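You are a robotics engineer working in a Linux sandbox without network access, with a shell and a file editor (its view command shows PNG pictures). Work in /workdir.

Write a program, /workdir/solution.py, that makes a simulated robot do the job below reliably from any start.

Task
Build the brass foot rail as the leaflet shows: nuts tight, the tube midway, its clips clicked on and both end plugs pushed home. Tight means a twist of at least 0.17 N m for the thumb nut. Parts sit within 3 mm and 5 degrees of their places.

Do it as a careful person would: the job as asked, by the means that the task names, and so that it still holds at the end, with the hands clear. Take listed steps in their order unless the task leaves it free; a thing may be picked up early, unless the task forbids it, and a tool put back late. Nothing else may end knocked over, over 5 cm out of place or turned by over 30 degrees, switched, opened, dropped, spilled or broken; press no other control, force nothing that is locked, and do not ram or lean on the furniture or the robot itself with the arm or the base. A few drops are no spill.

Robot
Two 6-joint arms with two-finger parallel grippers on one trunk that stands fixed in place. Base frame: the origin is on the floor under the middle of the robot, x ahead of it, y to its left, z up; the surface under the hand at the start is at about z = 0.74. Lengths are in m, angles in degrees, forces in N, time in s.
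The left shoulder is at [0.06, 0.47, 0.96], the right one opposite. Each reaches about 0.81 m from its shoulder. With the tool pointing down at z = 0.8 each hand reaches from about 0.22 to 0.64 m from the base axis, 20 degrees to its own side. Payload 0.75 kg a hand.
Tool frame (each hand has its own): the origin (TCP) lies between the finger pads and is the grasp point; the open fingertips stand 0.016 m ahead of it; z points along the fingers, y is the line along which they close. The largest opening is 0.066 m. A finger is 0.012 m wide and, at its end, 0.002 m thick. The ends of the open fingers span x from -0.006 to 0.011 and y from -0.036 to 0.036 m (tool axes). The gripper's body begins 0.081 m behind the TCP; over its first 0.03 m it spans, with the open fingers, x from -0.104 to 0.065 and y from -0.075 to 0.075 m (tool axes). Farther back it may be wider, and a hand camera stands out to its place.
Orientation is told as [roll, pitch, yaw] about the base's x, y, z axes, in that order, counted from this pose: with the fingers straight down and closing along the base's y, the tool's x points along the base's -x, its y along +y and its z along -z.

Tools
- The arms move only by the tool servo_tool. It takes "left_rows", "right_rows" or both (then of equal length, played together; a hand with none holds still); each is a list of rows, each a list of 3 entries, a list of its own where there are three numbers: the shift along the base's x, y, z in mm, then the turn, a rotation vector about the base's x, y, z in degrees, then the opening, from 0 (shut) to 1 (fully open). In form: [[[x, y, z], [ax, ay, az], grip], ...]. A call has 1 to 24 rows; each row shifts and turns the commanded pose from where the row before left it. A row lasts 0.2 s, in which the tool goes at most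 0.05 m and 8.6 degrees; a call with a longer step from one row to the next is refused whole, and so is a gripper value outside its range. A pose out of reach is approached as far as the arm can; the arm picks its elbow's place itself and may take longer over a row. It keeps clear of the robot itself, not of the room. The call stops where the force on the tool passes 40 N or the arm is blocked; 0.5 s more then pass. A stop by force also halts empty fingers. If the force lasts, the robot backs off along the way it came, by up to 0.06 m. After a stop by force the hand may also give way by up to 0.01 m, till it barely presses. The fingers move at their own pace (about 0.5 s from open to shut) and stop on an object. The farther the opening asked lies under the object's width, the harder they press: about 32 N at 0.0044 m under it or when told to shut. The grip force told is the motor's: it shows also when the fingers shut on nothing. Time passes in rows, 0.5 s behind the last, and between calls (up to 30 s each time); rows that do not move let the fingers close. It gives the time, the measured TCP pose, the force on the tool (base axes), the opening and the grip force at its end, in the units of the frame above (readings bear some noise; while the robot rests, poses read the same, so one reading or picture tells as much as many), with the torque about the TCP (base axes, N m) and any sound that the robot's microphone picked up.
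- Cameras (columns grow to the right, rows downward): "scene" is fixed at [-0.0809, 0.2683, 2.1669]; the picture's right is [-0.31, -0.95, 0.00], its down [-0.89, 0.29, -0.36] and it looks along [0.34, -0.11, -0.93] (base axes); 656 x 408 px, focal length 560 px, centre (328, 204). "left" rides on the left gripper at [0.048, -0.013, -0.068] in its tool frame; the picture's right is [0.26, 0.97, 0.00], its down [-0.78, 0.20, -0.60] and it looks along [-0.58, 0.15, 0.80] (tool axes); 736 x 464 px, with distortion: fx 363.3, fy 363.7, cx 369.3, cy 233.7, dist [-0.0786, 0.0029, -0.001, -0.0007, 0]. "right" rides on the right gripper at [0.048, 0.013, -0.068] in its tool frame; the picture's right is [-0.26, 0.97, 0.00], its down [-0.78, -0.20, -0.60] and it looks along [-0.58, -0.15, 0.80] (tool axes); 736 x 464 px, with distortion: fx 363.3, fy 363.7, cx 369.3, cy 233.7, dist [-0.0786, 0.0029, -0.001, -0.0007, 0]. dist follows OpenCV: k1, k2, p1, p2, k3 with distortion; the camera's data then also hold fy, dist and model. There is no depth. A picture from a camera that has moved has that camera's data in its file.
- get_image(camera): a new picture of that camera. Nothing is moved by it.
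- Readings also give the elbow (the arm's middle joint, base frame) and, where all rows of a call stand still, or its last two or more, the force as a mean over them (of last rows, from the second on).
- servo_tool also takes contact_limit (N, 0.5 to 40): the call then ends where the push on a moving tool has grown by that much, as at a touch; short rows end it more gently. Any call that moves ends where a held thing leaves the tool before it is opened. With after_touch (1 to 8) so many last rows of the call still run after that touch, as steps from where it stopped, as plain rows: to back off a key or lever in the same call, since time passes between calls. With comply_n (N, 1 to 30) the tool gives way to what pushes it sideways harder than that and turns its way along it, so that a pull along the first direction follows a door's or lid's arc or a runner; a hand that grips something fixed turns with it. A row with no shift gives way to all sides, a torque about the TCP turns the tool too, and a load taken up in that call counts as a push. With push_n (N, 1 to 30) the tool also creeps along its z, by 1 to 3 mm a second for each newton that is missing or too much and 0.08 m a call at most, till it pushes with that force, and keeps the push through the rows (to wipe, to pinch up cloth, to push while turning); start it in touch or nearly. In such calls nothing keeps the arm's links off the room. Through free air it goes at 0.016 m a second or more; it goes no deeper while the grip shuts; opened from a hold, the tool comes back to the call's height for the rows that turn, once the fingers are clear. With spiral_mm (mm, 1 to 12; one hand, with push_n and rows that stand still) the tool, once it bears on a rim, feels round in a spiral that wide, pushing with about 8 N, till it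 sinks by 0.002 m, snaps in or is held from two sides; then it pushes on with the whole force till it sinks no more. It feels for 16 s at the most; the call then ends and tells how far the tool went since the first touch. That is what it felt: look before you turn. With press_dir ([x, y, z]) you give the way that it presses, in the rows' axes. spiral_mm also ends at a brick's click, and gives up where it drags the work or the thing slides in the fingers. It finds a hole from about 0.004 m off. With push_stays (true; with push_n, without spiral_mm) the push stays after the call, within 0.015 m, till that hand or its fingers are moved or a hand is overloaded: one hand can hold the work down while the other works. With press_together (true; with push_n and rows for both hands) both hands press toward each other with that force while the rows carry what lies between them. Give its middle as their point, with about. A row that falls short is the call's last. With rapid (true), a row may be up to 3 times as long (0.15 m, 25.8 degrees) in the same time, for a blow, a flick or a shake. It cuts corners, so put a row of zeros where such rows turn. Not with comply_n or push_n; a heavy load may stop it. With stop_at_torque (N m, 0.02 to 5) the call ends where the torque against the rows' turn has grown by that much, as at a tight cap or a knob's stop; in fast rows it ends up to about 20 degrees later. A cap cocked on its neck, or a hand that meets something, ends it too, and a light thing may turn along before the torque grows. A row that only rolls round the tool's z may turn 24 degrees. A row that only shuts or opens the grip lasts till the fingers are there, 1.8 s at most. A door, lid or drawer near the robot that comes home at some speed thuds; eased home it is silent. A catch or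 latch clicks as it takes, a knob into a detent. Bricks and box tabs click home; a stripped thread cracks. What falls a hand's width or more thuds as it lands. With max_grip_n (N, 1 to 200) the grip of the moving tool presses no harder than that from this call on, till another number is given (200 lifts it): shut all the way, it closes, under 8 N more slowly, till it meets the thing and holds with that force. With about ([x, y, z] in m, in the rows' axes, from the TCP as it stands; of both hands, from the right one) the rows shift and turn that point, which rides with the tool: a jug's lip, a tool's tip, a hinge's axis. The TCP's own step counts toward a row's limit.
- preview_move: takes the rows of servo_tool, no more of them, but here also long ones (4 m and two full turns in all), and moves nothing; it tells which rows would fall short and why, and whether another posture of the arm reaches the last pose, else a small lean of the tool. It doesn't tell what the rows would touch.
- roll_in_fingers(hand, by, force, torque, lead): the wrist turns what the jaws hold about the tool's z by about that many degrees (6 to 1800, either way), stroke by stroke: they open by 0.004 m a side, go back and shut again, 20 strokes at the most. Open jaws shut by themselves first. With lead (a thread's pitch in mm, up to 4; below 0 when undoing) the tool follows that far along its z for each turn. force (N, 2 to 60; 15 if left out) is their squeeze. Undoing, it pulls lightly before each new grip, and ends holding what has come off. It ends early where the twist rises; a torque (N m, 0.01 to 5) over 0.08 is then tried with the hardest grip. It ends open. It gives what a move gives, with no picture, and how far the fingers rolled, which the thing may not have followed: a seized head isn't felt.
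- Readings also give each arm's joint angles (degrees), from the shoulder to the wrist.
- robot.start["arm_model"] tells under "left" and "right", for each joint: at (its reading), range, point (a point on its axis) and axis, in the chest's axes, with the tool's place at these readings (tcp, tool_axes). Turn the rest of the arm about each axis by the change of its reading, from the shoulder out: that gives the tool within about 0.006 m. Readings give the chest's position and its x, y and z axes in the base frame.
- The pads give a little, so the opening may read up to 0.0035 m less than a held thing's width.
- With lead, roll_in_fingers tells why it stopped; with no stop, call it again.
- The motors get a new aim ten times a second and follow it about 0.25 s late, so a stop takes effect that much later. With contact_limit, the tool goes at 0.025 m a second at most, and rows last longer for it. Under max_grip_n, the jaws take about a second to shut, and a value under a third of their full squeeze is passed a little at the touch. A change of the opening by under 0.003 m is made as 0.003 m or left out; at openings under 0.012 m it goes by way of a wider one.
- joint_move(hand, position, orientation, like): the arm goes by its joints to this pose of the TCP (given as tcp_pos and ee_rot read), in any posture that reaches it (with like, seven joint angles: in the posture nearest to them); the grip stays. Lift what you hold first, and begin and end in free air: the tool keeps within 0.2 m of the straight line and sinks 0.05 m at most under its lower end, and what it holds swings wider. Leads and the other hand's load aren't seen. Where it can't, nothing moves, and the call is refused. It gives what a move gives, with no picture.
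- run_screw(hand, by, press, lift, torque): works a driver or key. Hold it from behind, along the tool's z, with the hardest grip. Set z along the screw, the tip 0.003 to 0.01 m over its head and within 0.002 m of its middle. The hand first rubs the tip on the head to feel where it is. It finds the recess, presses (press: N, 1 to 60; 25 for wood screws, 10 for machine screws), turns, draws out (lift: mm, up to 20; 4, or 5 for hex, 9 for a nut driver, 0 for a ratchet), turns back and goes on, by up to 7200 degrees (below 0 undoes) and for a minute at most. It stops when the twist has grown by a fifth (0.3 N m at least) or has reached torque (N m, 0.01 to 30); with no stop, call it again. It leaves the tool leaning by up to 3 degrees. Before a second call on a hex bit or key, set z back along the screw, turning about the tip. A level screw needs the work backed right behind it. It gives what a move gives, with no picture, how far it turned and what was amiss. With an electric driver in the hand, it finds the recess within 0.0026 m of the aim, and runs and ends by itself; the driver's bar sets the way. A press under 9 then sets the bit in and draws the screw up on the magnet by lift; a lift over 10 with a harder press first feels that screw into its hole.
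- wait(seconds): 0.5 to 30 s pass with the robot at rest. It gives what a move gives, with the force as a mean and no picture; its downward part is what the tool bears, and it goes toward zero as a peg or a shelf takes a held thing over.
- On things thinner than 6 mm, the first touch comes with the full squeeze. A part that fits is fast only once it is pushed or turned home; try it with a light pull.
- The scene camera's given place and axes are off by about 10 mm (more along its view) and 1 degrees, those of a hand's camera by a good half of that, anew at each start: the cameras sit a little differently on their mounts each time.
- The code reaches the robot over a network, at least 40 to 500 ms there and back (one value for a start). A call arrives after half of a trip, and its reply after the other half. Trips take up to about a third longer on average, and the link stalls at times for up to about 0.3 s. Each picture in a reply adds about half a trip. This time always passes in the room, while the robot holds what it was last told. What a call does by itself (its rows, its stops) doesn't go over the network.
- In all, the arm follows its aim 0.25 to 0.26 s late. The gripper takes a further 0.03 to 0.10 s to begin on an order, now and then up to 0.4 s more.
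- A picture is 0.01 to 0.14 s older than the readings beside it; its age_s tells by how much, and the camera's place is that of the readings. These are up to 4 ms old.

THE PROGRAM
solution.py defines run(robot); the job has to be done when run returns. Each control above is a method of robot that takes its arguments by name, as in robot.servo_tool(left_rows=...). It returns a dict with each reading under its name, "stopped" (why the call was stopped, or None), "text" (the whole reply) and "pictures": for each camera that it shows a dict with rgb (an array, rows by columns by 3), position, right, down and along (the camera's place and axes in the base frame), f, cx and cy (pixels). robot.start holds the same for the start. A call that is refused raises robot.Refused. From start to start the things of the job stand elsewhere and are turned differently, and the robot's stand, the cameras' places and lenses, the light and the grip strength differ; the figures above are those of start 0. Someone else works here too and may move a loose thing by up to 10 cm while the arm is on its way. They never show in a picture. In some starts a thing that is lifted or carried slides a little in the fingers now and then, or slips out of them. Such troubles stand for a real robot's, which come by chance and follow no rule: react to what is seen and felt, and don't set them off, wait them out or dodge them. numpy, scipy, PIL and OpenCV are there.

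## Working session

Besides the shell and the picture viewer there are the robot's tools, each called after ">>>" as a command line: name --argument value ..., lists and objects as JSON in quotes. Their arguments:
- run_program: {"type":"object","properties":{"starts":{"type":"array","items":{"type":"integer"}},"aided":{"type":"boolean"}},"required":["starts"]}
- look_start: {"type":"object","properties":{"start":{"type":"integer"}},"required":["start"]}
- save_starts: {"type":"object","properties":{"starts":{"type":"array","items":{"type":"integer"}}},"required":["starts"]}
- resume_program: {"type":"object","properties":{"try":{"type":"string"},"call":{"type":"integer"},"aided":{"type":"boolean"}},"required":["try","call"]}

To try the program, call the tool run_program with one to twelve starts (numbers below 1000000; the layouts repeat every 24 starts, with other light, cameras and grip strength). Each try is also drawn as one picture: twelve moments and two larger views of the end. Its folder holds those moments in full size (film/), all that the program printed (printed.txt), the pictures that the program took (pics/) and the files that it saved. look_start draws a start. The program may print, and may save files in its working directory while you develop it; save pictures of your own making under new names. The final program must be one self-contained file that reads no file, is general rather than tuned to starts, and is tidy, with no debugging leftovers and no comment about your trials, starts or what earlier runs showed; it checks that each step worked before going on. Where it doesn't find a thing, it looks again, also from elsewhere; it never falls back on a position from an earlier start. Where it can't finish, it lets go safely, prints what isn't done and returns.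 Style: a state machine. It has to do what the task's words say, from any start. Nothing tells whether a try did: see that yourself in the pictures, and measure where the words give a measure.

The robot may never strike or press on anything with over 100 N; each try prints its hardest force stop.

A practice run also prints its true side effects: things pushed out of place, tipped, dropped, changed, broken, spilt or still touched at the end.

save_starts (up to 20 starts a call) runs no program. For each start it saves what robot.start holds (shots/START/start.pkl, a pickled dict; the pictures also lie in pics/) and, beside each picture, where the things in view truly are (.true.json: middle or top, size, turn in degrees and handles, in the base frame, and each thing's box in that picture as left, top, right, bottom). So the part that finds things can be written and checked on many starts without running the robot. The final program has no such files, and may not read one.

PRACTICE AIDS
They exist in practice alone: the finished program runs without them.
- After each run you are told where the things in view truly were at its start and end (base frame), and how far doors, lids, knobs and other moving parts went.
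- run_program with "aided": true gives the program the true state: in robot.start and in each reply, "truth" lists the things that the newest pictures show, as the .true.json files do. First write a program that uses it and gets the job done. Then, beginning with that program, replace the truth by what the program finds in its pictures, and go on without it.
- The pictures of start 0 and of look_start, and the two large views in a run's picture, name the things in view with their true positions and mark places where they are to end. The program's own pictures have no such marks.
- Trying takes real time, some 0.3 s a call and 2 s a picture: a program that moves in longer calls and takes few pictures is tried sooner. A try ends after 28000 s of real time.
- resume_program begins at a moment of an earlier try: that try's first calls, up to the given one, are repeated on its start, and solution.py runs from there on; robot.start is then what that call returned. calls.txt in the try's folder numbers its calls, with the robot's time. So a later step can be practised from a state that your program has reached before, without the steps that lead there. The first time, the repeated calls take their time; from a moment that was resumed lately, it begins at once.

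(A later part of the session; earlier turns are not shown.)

```bash
cd /workdir && cat src/30_model.py src/35_find.py src/40_kin.py
```

```text
# ---------------------------------------------------------------- the estimate of where everything is

class Frame:
    """A pose, relative to its parent, whose error is a part of the model's state."""

    def __init__(self, model, size=6, shape=None):
        self.model, self.shape = model, shape
        self.index = model.grow(size)
        self.basis = np.eye(6, size)
        self.parent, self.base = None, np.eye(4)

    def put(self, base, spread, parent=None):
        """Starts the estimate anew; spread is in mm and degrees, in the parent's axes."""
        self.base, self.parent = base, parent
        self.model.x[self.index] = 0
        self.model.P[self.index] = 0
        self.model.P[:, self.index] = 0
        self.loosen(spread)

    def loosen(self, spread):
        i = self.index[:6]
        self.model.P[i, i] += (np.asarray(spread, float) * np.repeat([MM, DEG], 3)) ** 2

    @property
    def local(self):
        return moved(self.base, self.basis @ self.model.x[self.index])

    @property
    def T(self):
        return self.local if self.parent is None else self.parent.T @ self.local

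    @property
    def p(self):
        return self.T[:3, 3]

    def slopes(self, points, directions):
        """How far points riding on this frame go along the directions, per unit of state."""
        J = np.zeros((len(points), len(self.model.x)))
        frame = self
        while frame is not None:
            R = np.eye(3) if frame.parent is None else frame.parent.T[:3, :3]
            J[:, frame.index] += np.c_[directions @ R, np.cross(points - frame.p, directions) @ R] @ frame.basis
            frame = frame.parent
        return J


class Outline:
    """The edge points of one body that a picture should show."""

    def __init__(self, picture, body, others, spacing):
        shape, T = body.shape, body.T
        self.picture, self.body = picture, body
        to_camera = inv(picture.camera.T) @ T
        eye = inv(to_camera)[:3, 3]
        view = unit(eye - shape.points)
        a, b = (shape.side_a * view).sum(1), (shape.side_b * view).sum(1)
        rim = (a > 0) != (b > 0)
        k = np.flatnonzero((rim | (shape.sharp & (np.minimum(a, b) > 0.08))) & shape.exact)
        local = carry(to_camera, shape.points[k])
        pixels = picture.project(local)
        keep = picture.inside(pixels, 4) & (local[:, 2] > 0.02)
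        k, local, pixels = k[keep], local[keep], pixels[keep]
        outward = unit(shape.side_a[k] + shape.side_b[k])
        ahead = picture.project(local + shape.tangents[k] @ to_camera[:3, :3].T * 1e-4) - pixels
        normal = unit(ahead[:, ::-1] * [1, -1])
        aside = picture.project(local + outward @ to_camera[:3, :3].T * 1e-4) - pixels
        normal *= np.where((normal * aside).sum(1) < 0, -1, 1)[:, None]
        cell = np.c_[pixels // spacing, np.arctan2(normal[:, 1], normal[:, 0]) // 0.8, rim[k]]
        first = np.unique(cell, axis=0, return_index=True)[1]
        first = first[np.linalg.norm(ahead[first], axis=1) * local[first, 2] > 0.25e-4 * picture.focal[0]]
        k, self.pixels, self.normal = k[first], pixels[first], normal[first]
        self.k, self.points, self.rim = k, shape.points[k], rim[k]
        self.inner, self.outer = shape.point_stuff[k], np.full(len(k), ANY)
        if len(k):
            self.drop_hidden(carry(T, self.points + outward[first] * 2e-4), others)
        self.weight = np.where(self.rim, 1.0, 0.5)

    def drop_hidden(self, probes, others):
        picture = self.picture
        camera = picture.camera.T
        eye = camera[:3, 3]
        far = np.linalg.norm(probes - eye, axis=1)
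        rays = np.r_[unit(probes - eye), picture.rays(self.pixels + 3 * self.normal) @ camera[:3, :3].T,
                     picture.rays(self.pixels - 2 * self.normal) @ camera[:3, :3].T]
        depth, stuff, who = (part.reshape(3, -1) for part in cast(others, eye, rays))
        foreign = who[1:] != id(self.body)
        keep = (depth[0] > far - 1e-4) & ~(foreign & (depth[1:] < far - 0.02)).any(0)
        self.outer = np.where(self.rim | (depth[1] < far + 0.01), stuff[1], ANY)
        if self.body.shape.material == BLACK:
            self.outer[self.outer != BLACK] = NOT_BLACK
        self.inner = np.where(depth[2] < far + 0.01, stuff[2], ANY)
        for name in ("k", "points", "pixels", "normal", "rim", "inner", "outer"):
            setattr(self, name, getattr(self, name)[keep])

    def suits(self, k, shifts, pace):
        """How well the edges at points k and the colours on both their sides agree, for each set of pixel shifts."""
        picture, normal = self.picture, self.normal[k]
        pixels = self.pixels[k].astype(np.float32) + shifts
        off = (max(2.2, 0.7 * pace) * normal).astype(np.float32)
        direction = np.round(np.arctan2(normal[:, 1], normal[:, 0]) * 8 / np.pi).astype(int) % 8
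        fit = 2 * picture.share(direction, pixels, picture.edge_maps(pace))
        for own, other, at in ((self.inner[k], self.outer[k], pixels - off), (self.outer[k], self.inner[k], pixels + off)):
            fit = fit + picture.share(own, at) * (own != ANY) - 0.5 * picture.share(other, at) * (other != ANY) * (other != own)
        return (fit * picture.inside(pixels)).mean(1)

    def now(self):
        """The pixels at the present estimate."""
        return self.picture.project(carry(inv(self.picture.camera.T) @ self.body.T, self.points))

    def slopes(self, normal):
        camera = self.picture.camera
        T = camera.T
        points = carry(self.body.T, self.points)
        local = carry(inv(T), points)
        pixels = self.picture.project(local)
        gradient = np.stack([((self.picture.project(local + e * 1e-5) - pixels) * normal).sum(1)
                             for e in np.eye(3)], 1) @ T[:3, :3].T * 1e5
        return self.body.slopes(points, gradient) - camera.slopes(points, gradient)


def cast(bodies, eye, rays):
    """Distance to and material of what each ray meets first: a body or the table's plane."""
    depth = np.where(rays[:, 2] < -1e-3, (TABLE_Z - 3e-4 - eye[2]) / np.minimum(rays[:, 2], -1e-3), 9.0)
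    stuff = np.where(on_table(eye + rays * depth[:, None]), TABLE, ANY)
    who = np.full(len(rays), -1)
    for body in bodies:
        T = body.T
        d, s = body.shape.cast(carry(inv(T), eye), rays @ T[:3, :3])
        stuff = np.where(d < depth, s, stuff)
        who = np.where(d < depth, id(body), who)
        depth = np.minimum(d, depth)
    return depth, stuff, who


def on_table(points):
    return (points[..., 0] > 0.2) & (points[..., 0] < 0.82) & (np.abs(points[..., 1]) < 0.63)


class Model:
    """A Kalman filter over the poses of hands, cameras and parts, updated by picture edges."""

    def __init__(self):
        self.x, self.P, self.spare = np.zeros(0), np.zeros((0, 0)), []

    def grow(self, size):
        if size == 6 and self.spare:
            return self.spare.pop()
        self.x, self.P = np.pad(self.x, (0, size)), np.pad(self.P, (0, size))
        return np.arange(len(self.x) - size, len(self.x))

    def solve(self, start, J, residual, weight):
        """One Gauss-Newton step from the present state, with the prior at start."""
        A = (J * weight[:, None]).T @ J
        b = J.T @ (weight * (residual + J @ (self.x - start)))
        self.x = start + np.linalg.solve(np.eye(len(b)) + self.P @ A, self.P @ b)
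        return A

    def slide(self, outline, start):
        """Moves the estimate to where a shifted, turned and scaled outline suits the colours best."""
        k = np.flatnonzero(outline.rim | (outline.inner != outline.outer))
        if len(k) < 12:
            return None
        J = [outline.slopes(np.tile(e, (len(outline.points), 1))) for e in np.eye(2)]
        middle = outline.pixels.mean(0)
        arm = outline.pixels - middle
        size = np.sqrt((arm ** 2).sum(1).mean())
        modes = [(1 + 0 * arm[:, 0], 0 * arm[:, 0]), (0 * arm[:, 0], 1 + 0 * arm[:, 0]),
                 (-arm[:, 1] / size, arm[:, 0] / size), (arm[:, 0] / size, arm[:, 1] / size)]
        rows = np.array([(a @ J[0] + b @ J[1]) / len(arm) for a, b in modes])
        sigma = np.sqrt(np.einsum("ij,jk,ik->i", rows, self.P, rows))
        if sigma.max() < 2:
            return None
        k = k[np.linspace(0, len(k) - 1, min(len(k), 90)).astype(int)]
        field = np.array(modes, np.float32).transpose(0, 2, 1)
        best, reach = np.zeros((1, 4)), np.minimum(3 * sigma, [90, 90, 0.3 * size, 0.2 * size])
        pace = float(np.clip(reach[:2].max() / 10, 1.5, max(size / 5, 1.5)))
        while True:
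            counts = np.minimum(reach / pace + 0.3, [22, 22, 2, 1] if reach[:2].max() > 3 * pace else 2).astype(int)
            steps = pace * np.array(list(itertools.product(*[range(-n, n + 1) for n in counts])))
            grid = (best[:, None] + steps).reshape(-1, 4)
            score = np.concatenate([outline.suits(k, np.tensordot(part, field[:, k], 1), pace)
                                    for part in np.array_split(grid.astype(np.float32), 1 + len(grid) // 2000)])
            score -= 0.015 * ((grid / np.maximum(sigma, 1)) ** 2).sum(1)
            if pace <= 1.5:
                return outline, outline.pixels + np.tensordot(grid[score.argmax()], field, 1)
            best = []
            while len(best) < 3 and score.max() > -9:
                best.append(grid[score.argmax()])
                score[np.abs(grid - best[-1])[:, :2].max(1) < 1.5 * pace] = -9
            best, reach, pace = np.array(best), np.minimum(3 * sigma, pace), max(pace / 2.5, 1.5)

    def follow(self, start, aims):
        for _ in range(3):
            J, residual, weight = [], [], []
            for outline, aim in aims:
                for axis, e in enumerate(np.eye(2)):
                    J.append(outline.slopes(np.tile(e, (len(aim), 1))))
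                    residual.append((aim - outline.now())[:, axis])
                    weight.append(np.full(len(aim), 1.0 / len(aim)))
            self.solve(start, np.vstack(J), np.concatenate(residual), np.concatenate(weight))

    def fit(self, views, bodies, search=True):
        """Updates the state by the edges of (picture, body) pairs; gives each pair's share of edges found."""
        start = self.x.copy()
        aims = []
        for picture, body in views if search else ():
            aim = self.slide(Outline(picture, body, bodies, 5), start)
            if aim:
                aims.append(aim)
                self.follow(start, aims)
        A, found = 0, []
        for reach, sigmas in ((12, (5, 4, 3, 2.5)), (6, (2.5, 2, 1.5, 1.2)), (3.5, (1.0, 0.8, 0.7, 0.7))):
            outlines = [Outline(picture, body, bodies, 4) for picture, body in views]
            used = [o for o in outlines if len(o.points) >= 6]
            if not used:
                return [0.0] * len(views)
            for o in used:
                o.offsets, o.merits = o.picture.edges_across(o, reach)
                o.J = o.slopes(o.normal)
            for sigma in sigmas:
                residual, weight = [], []
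                for o in used:
                    miss = o.offsets - ((o.now() - o.pixels) * o.normal).sum(1)[:, None]
                    like = o.merits ** 2 * np.exp(-0.5 * (miss / sigma) ** 2)
                    total = like.sum(1)
                    residual.append((like * miss).sum(1) / (total + 1e-9))
                    trust = total / (total + 0.15) * o.weight
                    weight.append(trust / max(sigma, 1.0) ** 2 * min(1.0, 100 / o.weight.sum()))
                    o.found = float(trust.sum() / o.weight.sum())
                A = self.solve(start, np.vstack([o.J for o in used]), np.concatenate(residual), np.concatenate(weight))
            found = [o.found if o in used else 0.0 for o in outlines]
        P = np.linalg.solve(np.eye(len(self.x)) + self.P @ A, self.P)
        self.P = (P + P.T) / 2
        return found


# ---------------------------------------------------------------- finding parts

def lying(kind, tip=(0, 0, 0), rise=0.0):
    """The pose of a part that lies on the table, tipped over by a turn given in degrees."""
    R = turn(np.array(tip) * DEG)
    return pose((0, 0, TABLE_Z + rise - (SHAPES[kind].corners @ R.T)[:, 2].min()), R)


def silhouette(picture, shape, T, scale):
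    """The mask of a shape at pose T, scaled, and the picture's pixel at the mask's corner."""
    pixels = picture.project(carry(inv(picture.camera.T) @ T, shape.triangles.reshape(-1, 3))).clip(-2000, 3000)
    corner = pixels.min(0) - 5 / scale
    mask = np.zeros(np.ceil((pixels.max(0) - corner) * scale + 6).astype(int)[::-1], np.uint8)
    corners = np.round((pixels - corner) * scale * 16).astype(np.int32).reshape(-1, 3, 2)
    a, b = corners[:, 1] - corners[:, 0], corners[:, 2] - corners[:, 0]
    for triangle in corners[a[:, 0] * b[:, 1] < a[:, 1] * b[:, 0]]:
        cv2.fillConvexPoly(mask, triangle, 1, cv2.LINE_8, 4)
    return mask, corner


def patch(size):
    return cv2.getStructuringElement(cv2.MORPH_ELLIPSE, (size, size))


def on_plane(picture, pixels, z):
    T = picture.camera.T
    rays = picture.rays(pixels) @ T[:3, :3].T
    return T[:3, 3] + rays * ((z - T[2, 3]) / np.minimum(rays[:, 2], -1e-3))[:, None]


def match_shape(picture, shape, rest, yaws, pixel, reach, evidence, seen):
    """The pose near a pixel at which the shape, lying as at rest, covers the evidence best."""
    middle = carry(rest, shape.middle)
    spot = on_plane(picture, [pixel], middle[2])[0]
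    distance = norm(spot - picture.camera.p)
    span = 2 * shape.radius * picture.focal[0] / distance
    if not 4 < span < 1200:
        return 0.0, rest
    scale = min(1.0, max(48, 24 * shape.radius / np.sort(shape.high - shape.low)[1]) / span)
    half = int((0.8 * span + reach) * scale) + 12
    corner = np.asarray(pixel) - half / scale
    warp = np.array([[scale, 0, -corner[0] * scale], [0, scale, -corner[1] * scale]])
    blur = max(1, int(1 / scale))
    evidence, seen = (cv2.warpAffine(cv2.blur(m, (blur, blur)), warp, (2 * half, 2 * half))
                      for m in (evidence * seen, seen))
    best = 0.0, rest
    for yaw in yaws:
        T = flat_pose(spot[0], spot[1], 0, yaw) @ shifted(rest, (-middle[0], -middle[1], 0))
        inner, origin = silhouette(picture, shape, T, scale)
        if max(inner.shape) >= 2 * half:
            continue
        border = (cv2.dilate(inner, np.ones((7, 7), np.uint8)) - inner).astype(np.float32)
        inner = cv2.blur(inner.astype(np.float32), (3, 3)) * inner
        inner = np.clip(2 * inner - 1, 0, 1)
        hit, known, spill = (cv2.matchTemplate(a, b, cv2.TM_CCORR)
                             for a, b in ((evidence, inner), (seen, inner), (evidence, border)))
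        score = hit / (0.75 * known + 0.25 * inner.sum() + spill * (0.6 * inner.sum() / border.sum() + 0.3))
        _, top, _, at = cv2.minMaxLoc(score)
        if top > best[0]:
            place = on_plane(picture, [pixel + corner + np.array(at) / scale - origin], middle[2])[0]
            best = top, shifted(T, place - spot)
    return best


class Expected:
    """What a picture should show by the present estimate, and where it shows the bare table or board."""

    CELL = 4

    def __init__(self, picture, bodies):
        self.picture = picture
        self.grid = picture.grid(self.CELL)
        T = picture.camera.T
        _, self.stuff, self.who = cast(bodies, T[:3, 3], picture.rays(self.grid) @ T[:3, :3].T)
        self.bare = cv2.erode(self.spread(np.isin(self.stuff, (TABLE, WALNUT))), patch(11))
        self.clear = cv2.erode(self.spread(~np.isin(self.stuff, (BLACK, PAPER))), patch(11))

    def spread(self, cells):
        picture = self.picture
        cells = cells.reshape(picture.height // self.CELL, -1).astype(np.float32)
        return cv2.resize(cells, (picture.width, picture.height), interpolation=cv2.INTER_NEAREST)

    def in_view(self, shape, T):
        """The share of a shape that is neither outside the picture nor behind the fingers or the leaflet."""
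        pixels = self.picture.project(carry(inv(self.picture.camera.T) @ T, shape.hull))
        u, v = pixels[self.picture.inside(pixels, 3)].astype(int).T
        return self.clear[v, u].sum() / len(pixels)

    def presence(self, body):
        """The share of a body's pixels that have its colour."""
        pixels = self.grid[self.who == id(body)]
        return self.picture.share(body.shape.material, pixels).mean() if len(pixels) > 5 else np.nan


def sightings(picture, expected, tips):
    """(Score, kind, pose) of each part that explains a patch of colour where table or board should be bare."""
    colours = picture.material * np.float32(1 / 255)
    on_board, found = expected.spread(expected.stuff == WALNUT), []
    for materials in ((OAK, BRASS), (STEEL,)):
        mask = (colours[list(materials)].max(0) * expected.bare > 0.5).astype(np.uint8)
        mask = cv2.morphologyEx(cv2.morphologyEx(mask, cv2.MORPH_CLOSE, patch(3)), cv2.MORPH_OPEN, patch(5))
        _, labels, stats, middles = cv2.connectedComponentsWithStats(mask)
        for label in range(1, len(stats)):
            (*_, width, height, area), middle = stats[label], middles[label]
            area *= (norm(on_plane(picture, [middle], TABLE_Z + 0.015)[0] - picture.camera.p) / picture.focal[0]) ** 2
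            rise = BOARD_TOP * (on_board[labels == label].mean() > 0.8)
            options = []
            for kind, tip in tips:
                shape = SHAPES[kind]
                sides = np.sort(shape.high - shape.low)
                if shape.material in materials and 0.25 * sides[0] * sides[2] < area < 8 * sides[1] * sides[2]:
                    yaws = np.arange(0, 360 if any(tip) else 1 if kind in ROUND else 180, min(20, 0.7 / shape.radius))
                    score, T = match_shape(picture, shape, lying(kind, tip, rise), yaws * DEG, middle, max(width, height) / 3,
                                           colours[shape.material], expected.bare)
                    options.append((score - 0.03 * any(tip), kind, T))
            found += sorted(options, key=lambda option: -option[0])[:2]
    return sorted(found, key=lambda option: -option[0])

# ---------------------------------------------------------------- the arms' geometry

class Linkage:
    """Waist, shoulder, elbow, forearm roll, wrist pitch, tool roll; all zero points the arm up."""

    LOW = np.array([-170, -85, 20, -150, -100, -168]) * DEG
    HIGH = np.array([170, 79.5, 155, 150, 123, 168]) * DEG

    def __init__(self, description, chest):
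        points = np.array(description["point"]) + chest
        self.shoulder = points[1]
        self.upper, self.fore = norm(points[3] - points[1]), norm(points[5] - points[3])
        self.hand = norm(np.array(description["tcp"]) + chest - points[5])

    def chain(self, q):
        """The tool's pose, and each joint's axis and a point on it."""
        R, p, axes, points = np.eye(3), self.shoulder, [], []
        for angle, axis, length in zip(q, (EZ, EY, EY, EZ, EY, EZ), (0, self.upper, self.fore, 0, self.hand, 0)):
            axes.append(R @ axis)
            points.append(p)
            R = R @ turn(axis * angle)
            p = p + R[:, 2] * length
        return pose(p, R), np.array(axes), np.array(points)

    def forward(self, q):
        return self.chain(q)[0]

    def jacobian(self, q):
        T, axes, points = self.chain(q)
        return np.c_[np.cross(axes, T[:3, 3] - points), axes].T

    def stretch(self, T):
        """How far the wrist is from the shoulder."""
        return norm(T[:3, 3] - T[:3, 2] * self.hand - self.shoulder)

    def inverse(self, T):
        wrist = T[:3, 3] - T[:3, 2] * self.hand - self.shoulder
        a, b = self.upper, self.fore
        elbow = np.arccos(np.clip((wrist @ wrist - a * a - b * b) / (2 * a * b), -1, 1))
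        shoulder = np.arctan2(np.hypot(*wrist[:2]), wrist[2]) - np.arctan2(b * np.sin(elbow), a + b * np.cos(elbow))
        waist = np.arctan2(wrist[1], wrist[0])
        R = (turn(EZ * waist) @ turn(EY * (shoulder + elbow))).T @ T[:3, :3]
        return np.array([waist, shoulder, elbow, np.arctan2(R[1, 2], R[0, 2]),
                         np.arccos(np.clip(R[2, 2], -1, 1)), np.arctan2(R[2, 1], -R[2, 0])])

    def weight_moments(self, q):
        """For each joint, the lever by which the hand's weight turns it."""
        T, axes, points = self.chain(q)
        lever = T[:3, 3] - 0.11 * T[:3, 2] - points
        return axes[:, 1] * lever[:, 0] - axes[:, 0] * lever[:, 1]
```

```bash
cd /workdir && cat src/45_arm.py src/47_room.py src/50_rig.py
```

```text
class Lag:
    """Learns how far each soft joint stays off its command: a drifting offset, the weight's sag, and friction."""

    USUAL = np.array([[0, 1.0, 0.62, 0, 0, 0], [0, 4.0, 0, 7, 7, 0], [0.25, 0.8, 0.48, 0.12, 0.1, 0.35]]).T * DEG
    SPREAD = np.array([[0.03, 0.2, 0.2, 0.1, 0.1, 0.1], [0, 0.7, 0, 2, 2, 0], [0.07, 0.2, 0.12, 0.05, 0.05, 0.1]]).T * DEG
    NOISE = np.array([0.09, 0.11, 0.15, 0.2, 0.2, 0.25]) * DEG
    DRIFT = np.array([0.03, 0.15, 0.15, 0.1, 0.12, 0.05]) * DEG

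    def __init__(self):
        self.x, self.P = self.USUAL.copy(), np.array([np.diag(spread ** 2) for spread in self.SPREAD])

    @staticmethod
    def features(moments, way):
        return np.c_[np.ones(6), moments - [0, 0.47, 0.28, 0, 0, 0], -way * np.ones(6)]

    def expected(self, moments, way):
        return (self.features(moments, way) * self.x).sum(1)

    def drift(self, share):
        self.P[:, 0, 0] = np.minimum(self.P[:, 0, 0] + share * self.DRIFT ** 2, (2 * self.DRIFT) ** 2)

    def learn(self, moments, went, lag):
        """Takes in the lag after a move by which the joints went so far."""
        beyond = lag - self.expected(moments, 0)
        way = np.where(np.abs(went) > 0.12 * DEG, np.sign(went), -np.sign(beyond) * (np.abs(beyond) > self.x[:, 2]))
        noise = self.NOISE * (1 + min(norm(went) / 0.3, 1.5))
        for j, (f, miss) in enumerate(zip(self.features(moments, way), lag - self.expected(moments, way))):
            total = f @ self.P[j] @ f + noise[j] ** 2
            if way[j] and miss ** 2 < 25 * total:
                gain = self.P[j] @ f / total
                self.x[j] += gain * miss
                self.P[j] -= np.outer(gain, gain) * total


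class Arm(Frame):
    """One arm: its readings, its command, and the estimate of where its tool truly is.

    The state holds a small free error of the tool's pose, the six joints' zero errors,
    the shift and lean of the arm's foot, and the flex of shoulder and elbow.
    """

    FREE = np.repeat([0.4 * MM, 0.08 * DEG], 3)
    SPREAD = np.r_[FREE, np.array([1.2, 0.7, 0.7, 3, 3, 4]) * DEG, np.array([7, 5, 3]) * MM, np.full(4, 0.45 * DEG)]
    STIFFNESS = np.array([80.0, 265, 227, 10.4, 37, 10.4])
    MOUNT_SPREAD = (3.5, 3.5, 3.5, 0.4, 0.4, 0.4)
    OPENING = 0.066

    def __init__(self, model, name, start):
        super().__init__(model, len(self.SPREAD))
        model.P[self.index, self.index] = self.SPREAD ** 2
        self.name, self.side = name, 1 if name == "left" else -1
        self.linkage = Linkage(start["arm_model"][name], np.array([0, 0, start["chest position"][2]]))
        read = self.pose_in(start)
        self.q = self.command = self.linkage.inverse(read)
        self.lag, self.grip, self.adrift = Lag(), self.OPENING, True
        self.held, self.hold, self.weight = None, None, 0.0
        self.mount = inv(read) @ camera_pose(start["pictures"][name])
        self.camera = Frame(model)
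        self.camera.put(self.mount, self.MOUNT_SPREAD, self)
        self.fingers = [Frame(model, 0, SHAPES[kind]) for kind in ("finger+", "finger-")]
        self.take(start)

    def pose_in(self, reply):
        R = Rotation.from_euler("xyz", reply[self.name + "_ee_rot"], degrees=True).as_matrix()
        return pose(reply[self.name + "_tcp_pos"], R @ TOOL_DOWN)

    def take(self, reply):
        self.width = reply[self.name + "_gripper_width"]
        self.force = np.array(reply[self.name + "_wrist_force"])
        self.torque = np.array(reply[self.name + "_wrist_torque"])
        for finger, side in zip(self.fingers, (1, -1)):
            finger.parent, finger.base = self, pose(EY * side * self.width / 2)
        self.stands_at(self.pose_in(reply))

    def stands_at(self, read):
        """Takes a new reading; the farther the arm went, the less its free error is known."""
        q = self.linkage.inverse(read)
        keep = 0.9 * np.exp(-norm((q - self.q) * [1, 1, 1, 1, 1, 0.4]) / 0.5)
        model, i = self.model, self.index[:6]
        model.x[i] *= keep
        model.P[i] *= keep
        model.P[:, i] *= keep
        model.P[i, i] += (1 - keep ** 2) * self.FREE ** 2
        self.lag.drift(min(norm(q - self.q) / 0.4, 1))
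        self.q, self.known = q, (None, None)
        J = self.linkage.jacobian(q + model.x[self.index[6:12]])
        lean = [np.r_[np.cross(e, read[:3, 3] - self.linkage.shoulder), e] for e in (EX, EY)]
        self.basis = np.c_[np.eye(6), J, np.eye(6, 3), np.transpose(lean), J[:, 1:3] * self.flex(q)]

    def flex(self, q):
        return (self.linkage.weight_moments(q)[1:3] - [0.47, 0.28]) / 0.4

    def true_at(self, q):
        x = self.model.x[self.index]
        T = self.linkage.forward(q + x[6:12] + np.r_[0, self.flex(q) * x[17:], 0, 0, 0])
        foot = pose(self.linkage.shoulder + x[12:15], turn(np.r_[x[15:17], 0])) @ pose(-self.linkage.shoulder)
        return moved(foot @ T, x[:6])

    @property
    def local(self):
        state = self.model.x[self.index].tobytes()
        if state != self.known[0]:
            self.known = state, self.true_at(self.q)
        return self.known[1]

    def joints_for(self, T):
        """The joint readings at which the tool truly has pose T."""
        x = self.model.x[self.index]
        foot = pose(self.linkage.shoulder + x[12:15], turn(np.r_[x[15:17], 0])) @ pose(-self.linkage.shoulder)
        q = self.linkage.inverse(inv(foot) @ moved(T, -x[:6]))
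        return q - x[6:12] - np.r_[0, self.flex(q) * x[17:], 0, 0, 0]

    def give(self, q, push=None):
        """How far the joints give under the load in the hand and a push."""
        force = EZ * self.weight + (0 if push is None else push)
        return self.linkage.jacobian(q)[:3].T @ force / self.STIFFNESS

    def command_for(self, q, way=0, push=None):
        """The command that brings the soft joints to q, arriving the given way, and pushes with a force."""
        return q - self.lag.expected(self.linkage.weight_moments(q), way) + self.give(q, push)

    def way_to(self, q, since=None):
        return np.clip((q - (self.q if since is None else since)) / (0.08 * DEG), -1, 1)

    def learn(self, since):
        self.lag.learn(self.linkage.weight_moments(self.q), self.q - since, self.q - self.command + self.give(self.q))


def camera_pose(data):
    return pose(data["position"], Rotation.from_matrix(np.c_[data["right"], data["down"], data["along"]]).as_matrix())


def between(A, B, share):
    return moved(A, gap(A, B) * share)


# ---------------------------------------------------------------- room for the hands

def box_skin(x, y, z, spacing=12):
    grid = np.stack(np.meshgrid(*[np.linspace(a, b, int((b - a) / spacing) + 2) for a, b in (x, y, z)]), -1)
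    inner = np.zeros(grid.shape[:3], bool)
    inner[1:-1, 1:-1, 1:-1] = True
    return grid[~inner] * MM


def finger_skin(side):
    """Points on a finger, as it lies when the hand is shut."""
    z, low, high, inner, outer = np.array([[15.2, -1.5, 9.5, -0.3, 1.5], [-20, -13.5, 17.5, 3.3, 16.3], [-35, -19.5, 22, 4.8, 22.3],
                                           [-50, -25, 28, 6, 25], [-62, -20, 21, 7, 27], [-81, -25, 30, 7, 27]]).T
    points = []
    for level in np.r_[15.2:-45:-3.5, -50:-81:-8]:
        a, b, c, d = (np.interp(-level, -z, edge) for edge in (low, high, inner, outer))
        points += [(x, side * y, level) for x in np.linspace(a, b, 5) for y in (c, d)]
        points += [(x, side * (c + d) / 2, level) for x in (a, b)]
    return np.array(points) * MM


FINGER_SKIN = np.r_[finger_skin(1), finger_skin(-1)]
FINGER_SIDE = np.repeat([EY, -EY], len(FINGER_SKIN) // 2, 0)
BODY_SKIN = np.r_[box_skin((-30, 30), (-73, 73), (-105, -83)), box_skin((-32, 32), (-32, 32), (-225, -105), 20),
                  box_skin((-102, -32), (-25, 25), (-150, -106)), box_skin((30, 62), (-24, 24), (-92, -68))]
BODY_MARGIN = 7 * MM


class Room:
    """The table and the bodies on it, at their present estimates."""

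    def __init__(self, bodies):
        self.bodies = [(body.shape, inv(body.T)) for body in bodies]

    def gap_to(self, points, table=True):
        """The least distance of some points from anything; distances over 3 cm are not told apart."""
        least = min(0.03, points[:, 2].min() - TABLE_Z) if table else 0.03
        middle = points.mean(0)
        size = np.sqrt(((points - middle) ** 2).sum(1).max())
        for shape, back in self.bodies:
            if norm(carry(back, middle) - shape.middle) < size + shape.radius + least:
                local = carry(back, points)
                near = ((local > shape.low - 0.03) & (local < shape.high + 0.03)).all(1)
                if near.any():
                    least = min(least, shape.distance(local[near]).min())
        return least

    def finger_gap(self, T, width, table=True):
        return self.gap_to(carry(T, FINGER_SKIN + FINGER_SIDE * width / 2), table)

    def body_gap(self, T):
        return self.gap_to(carry(T, BODY_SKIN)) - BODY_MARGIN

    def arm_gap(self, arm, q, width, load):
        """The least gap of forearm, hand, fingers (as they are and at a new width) and load at joint readings q."""
        T = arm.true_at(q)
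        elbow, wrist = arm.linkage.chain(q)[2][2:4]
        least = min(self.body_gap(T), self.finger_gap(T, width), self.finger_gap(T, arm.width),
                    self.gap_to(np.linspace(elbow, wrist, 12) - EZ * 0.03) - 0.015)
        return least if load is None else min(least, self.gap_to(carry(T, load)))


def strain(arm, T):
    """How awkward a pose is for an arm: about 0 to 3, or infinite if it is out of reach."""
    linkage = arm.linkage
    if linkage.stretch(T) > 0.615:
        return np.inf
    q = arm.joints_for(T)
    spare = np.minimum(q - linkage.LOW, linkage.HIGH - q) / DEG
    if spare.min() < 0 or q[4] < 12 * DEG:
        return np.inf
    return float((np.maximum(1 - spare / [20, 10, 25, 25, 12, 25], 0) ** 2).sum()
                 + max(1 - (q[4] / DEG - 12) / 20, 0) ** 2 + 0.3 * (q[3] / 2) ** 2 + 0.1 * (q[5] / 2) ** 2)


# ---------------------------------------------------------------- moving and looking

PAD = np.array([3.2, 0, 9]) * MM


class Trouble(Exception):
    """A step did not go as it should."""


class Part(Frame):
    def __init__(self, model, kind):
        super().__init__(model, 6, SHAPES[kind])
        self.kind, self.merit = kind, 0.2


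class Rig:
    """The robot together with the estimate of its hands and of everything on the table."""

    def __init__(self, robot):
        self.robot, self.model = robot, Model()
        self.arms = [Arm(self.model, name, robot.start) for name in HANDS]
        self.left, self.right = self.arms
        self.scene_camera = Frame(self.model)
        self.scene_camera.put(camera_pose(robot.start["pictures"]["scene"]), [8, 8, 10, 0.7, 0.7, 0.7])
        self.board, self.parts, self.obstacles = None, [], []
        self.reply, self.heard, self.dropped, self.last_seen = robot.start, [], set(), None

    def other(self, arm):
        return self.right if arm is self.left else self.left

    def loose(self, kind=None):
        return [part for part in self.parts if part.parent is None and part.kind in KIT and kind in (None, part.kind)]

    def room(self, *without):
        held = [arm.held for arm in self.arms]
        return Room([b for b in self.parts + self.obstacles if b not in without and b not in held])

    def fitted_near(self, point, distance=0.11):
        return [self.board] + [part for part in self.parts if isinstance(part.parent, Part)
                               and part.shape.distance(carry(inv(part.T), [point]))[0] < distance]

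    def forget(self, part):
        self.parts.remove(part)
        self.model.spare.append(part.index)

    def take(self, reply):
        for arm in self.arms:
            arm.take(reply)
        self.reply = reply
        if reply.get("heard"):
            self.heard.append(str(reply["heard"]))
            log('HEARD', reply["heard"])
        return reply

    def check_loads(self):
        for arm in self.arms:
            part = arm.held
            if part is not None and arm.width < arm.hold.width - 0.008:
                arm.held, arm.weight, self.last_seen = None, 0.0, part.p
                self.dropped.add(part.kind)
                if self.other(arm).held is not part:
                    self.forget(part)
                raise Trouble(f"the {part.kind} slipped out of the fingers")

    def play(self, courses, speed=1.0, may_stop=False, **options):
        """Sends each arm through its (joint command, grip) stations; gives the reason of a stop where one may come."""
        rows = {arm: [] for arm in courses}
        for stations in zip(*courses.values()):
            goals = dict(zip(courses, stations))
            count = 1
            while True:
                steps = {}
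                for arm, (q, _) in goals.items():
                    poses = [arm.linkage.forward(p) for p in np.linspace(arm.command, q, count + 1)]
                    steps[arm] = np.array([gap(a, b) for a, b in zip(poses, poses[1:])])
                all_steps = np.vstack(list(steps.values()))
                excess = max(np.linalg.norm(all_steps[:, :3], axis=1).max() / (0.045 * speed),
                             np.linalg.norm(all_steps[:, 3:], axis=1).max() / (8.4 * DEG * min(2 * speed, 2 if options.get("rapid") else 1)))
                if excess <= 1:
                    break
                count = max(count + 1, int(count * excess))
            for arm, (q, grip) in goals.items():
                rows[arm] += [[(s[:3] / MM).tolist(), (s[3:] / DEG).tolist(), min(float(grip) / arm.OPENING, 1.0)] for s in steps[arm]]
                arm.command, arm.grip = q, grip
        for first in range(0, len(next(iter(rows.values()))), 24):
            part = {arm.name + "_rows": rows[arm][first:first + 24] for arm in rows}
            stopped = self.take(self.robot.servo_tool(**part, **options))["stopped"]
            if stopped:
                log('  STOP', stopped)
                for arm in courses:
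                    arm.command, arm.adrift = arm.command_for(arm.q), True
            self.check_loads()
            if stopped and not may_stop:
                raise Trouble(f"the arm was stopped ({stopped})")
            if stopped:
                return stopped
        return None

    def anchor(self, arm):
        """Sets the arm's command anew, in free air, so that it is known exactly."""
        command = arm.command_for(arm.q)
        T = arm.linkage.forward(command)
        angles = Rotation.from_matrix(T[:3, :3] @ TOOL_DOWN).as_euler("xyz", degrees=True)
        try:
            self.take(self.robot.joint_move(hand=arm.name, position=T[:3, 3].tolist(), orientation=angles.tolist(),
                                            like=self.reply[arm.name + "_joint angles"]))
            arm.command, arm.adrift = command, False
        except self.robot.Refused:
            pass

    def lines(self, ways, grip=None, pushes=None, rest=0, pace=8 * DEG):
        """For each arm, the stations that take its tool along straight lines through true poses."""
        legs = {arm: [(A, gap(A, B)) for A, B in zip([arm.T] + way, way)] for arm, way in ways.items()}
        counts = [1 + int(max(max(norm(step[:3]) / 0.03, norm(step[3:]) / pace) for _, step in together))
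                  for together in zip(*legs.values())]
        courses = {}
        for arm in ways:
            push = pushes.get(arm) if pushes else None
            qs = [arm.q] + [arm.joints_for(moved(A, step * (i + 1) / count))
                            for (A, step), count in zip(legs[arm], counts) for i in range(count)]
            commands = [arm.command_for(q, arm.way_to(q, before), push) for before, q in zip(qs, qs[1:])]
            if push is None:
                commands.insert(0, arm.command_for(arm.q, arm.way_to(qs[1])))
            courses[arm] = [(q, arm.grip if grip is None else grip) for q in commands + commands[-1:] * rest]
        return courses

    def glide_all(self, goals, grip=None, pushes=None, rest=1, speed=0.5, **options):
        """Takes the tools straight to true poses: through free air, or pushing on what they meet."""
        before = {arm: arm.q for arm in goals}
        stopped = self.play(self.lines({arm: [T] for arm, T in goals.items()}, grip, pushes, rest), speed, **options)
        if rest and not pushes and not stopped:
            for arm in goals:
                arm.learn(before[arm])
        return stopped

    def glide(self, arm, T, grip=None, push=None, rest=1, speed=0.5, **options):
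        return self.glide_all({arm: T}, grip, None if push is None else {arm: push}, rest, speed, **options)

    def set_grip(self, width, *arms):
        self.play({arm: [(arm.command, width)] * 2 for arm in arms})

    def settle(self, goals, slack=(0.7, 0.7, 1.5), point=PAD, tries=6, turn_slack=0.7):
        """Corrects the commands till a point on each tool is truly where its goal pose puts it."""
        for attempt in range(tries + 1):
            courses, before = {}, {arm: arm.q for arm in goals}
            for arm, T in goals.items():
                miss = np.abs(carry(T, point) - carry(arm.T, point))
                if (miss < np.array(slack) * MM).all() and norm(gap(arm.T, T)[3:]) < turn_slack * DEG:
                    continue
                q = arm.joints_for(T)
                needed = np.abs(q - arm.q) > np.array([0.04, 0.08, 0.07, 0.12, 0.12, 0.2]) * DEG
                command = np.where(needed, arm.command_for(q, np.sign(q - arm.q)), arm.command)
                detour = command - np.eye(6)[1] * np.sign(command[1] - arm.command_for(q)[1]) * 0.6 * DEG
                courses[arm] = [(detour, arm.grip), (command, arm.grip), (command, arm.grip)]
            if not courses:
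                return True
            if attempt == tries:
                return False
            self.play(courses)
            for arm in courses:
                if norm(gap(arm.T, goals[arm])[:3]) > 8 * MM:
                    return False
                arm.learn(before[arm])

    def raised(self, arm, q, rise, stretch=0.585):
        """Joints of a pose that much higher, drawn in toward the shoulder where the reach needs it."""
        T = shifted(arm.true_at(q), EZ * rise)
        inward = unit((arm.linkage.shoulder - T[:3, 3]) * [1, 1, 0])
        while rise and arm.linkage.stretch(T) > stretch:
            T = shifted(T, inward * 0.002)
        return arm.joints_for(T)

    def route(self, arm, goal, width, margin=0.012):
        """Joint waypoints that keep hand and load clear of everything on the way to a goal."""
        room = self.room()
        load = None if arm.held is None else carry(inv(arm.T) @ arm.held.T, arm.held.shape.hull)
        ends = [room.arm_gap(arm, q, width, load) for q in (arm.q, goal)]
        options = []
        for rise in (0, 0.03, 0.06, 0.1, 0.14, 0.19):
            way = [arm.q, self.raised(arm, arm.q, rise), self.raised(arm, goal, rise), goal]
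            limits = [min(margin, ends[0] - MM), margin, min(margin, ends[1] - MM)]
            if rise == 0:
                limits[1] = min(limits)
            spare = min(room.arm_gap(arm, q, width, load) - limit for a, b, limit in zip(way, way[1:], limits)
                        for q in np.linspace(a, b, 2 + int(np.abs(b - a) @ [30, 30, 20, 12, 12, 6])))
            if spare >= 0:
                return way[1:]
            options.append((spare, rise, way[1:]))
        return max(options, key=lambda option: option[:2])[2]

    def travel(self, goals, grip=None, rest=2):
        """Takes the arms through free air to true poses."""
        courses, since = {}, {}
        for arm, T in goals.items():
            if arm.adrift:
                self.anchor(arm)
            way = self.route(arm, arm.joints_for(T), arm.width if grip is None else grip)
            before = [q for q in [arm.q] + way if norm(q - way[-1]) > 1e-3] or way
            since[arm] = before[-1]
            commands = [arm.command_for(q) for q in way[:2] if norm(q - way[-1]) > 1e-3 and norm(q - arm.q) > 1e-3]
            last = arm.command_for(way[-1], 0.8 * arm.way_to(way[-1], before[-1]))
            courses[arm] = [(q, arm.grip if grip is None else grip) for q in commands + [last] * (1 + rest)]
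        longest = max(map(len, courses.values()))
        courses = {arm: course + course[-1:] * (longest - len(course)) for arm, course in courses.items()}
        self.play(courses, 0.7 if any(arm.held for arm in goals) else 1.0)
        for arm in goals if rest else ():
            arm.learn(np.where(np.abs(arm.q - since[arm]) > 2 * DEG, since[arm], arm.q))

    def picture(self, arm=None):
        """A new picture of a hand's camera, or of the scene camera."""
        name = "scene" if arm is None else arm.name
        data = self.robot.get_image(camera=name)["pictures"][name]
        if arm is not None:
            arm.stands_at(between(arm.linkage.forward(arm.q), camera_pose(data) @ inv(arm.mount), 0.6))
        picture = Picture(data, self.scene_camera if arm is None else arm.camera)
        grid, T = picture.grid(12), picture.camera.T
        seen = cast(self.in_sight(arm), T[:3, 3], picture.rays(grid) @ T[:3, :3].T)[1]
        picture.sort_colours(grid[seen == TABLE])
        return picture

    def in_sight(self, arm):
        return self.parts + self.obstacles + ([] if arm is None else arm.fingers)

    def measure(self, picture, bodies, least=0.2):
        """Refines the estimate by those bodies of whose edges the picture shows enough; gives the share of each."""
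        model, shares = self.model, {}
        x, P = model.x.copy(), model.P.copy()
        while bodies:
            shares.update(zip(bodies, model.fit([(picture, body) for body in bodies], self.in_sight(picture.camera.parent))))
            if not any(0 < shares[body] < least for body in bodies):
                break
            model.x, model.P = x.copy(), P.copy()
            bodies = [body for body in bodies if shares[body] >= least]
        return shares
```

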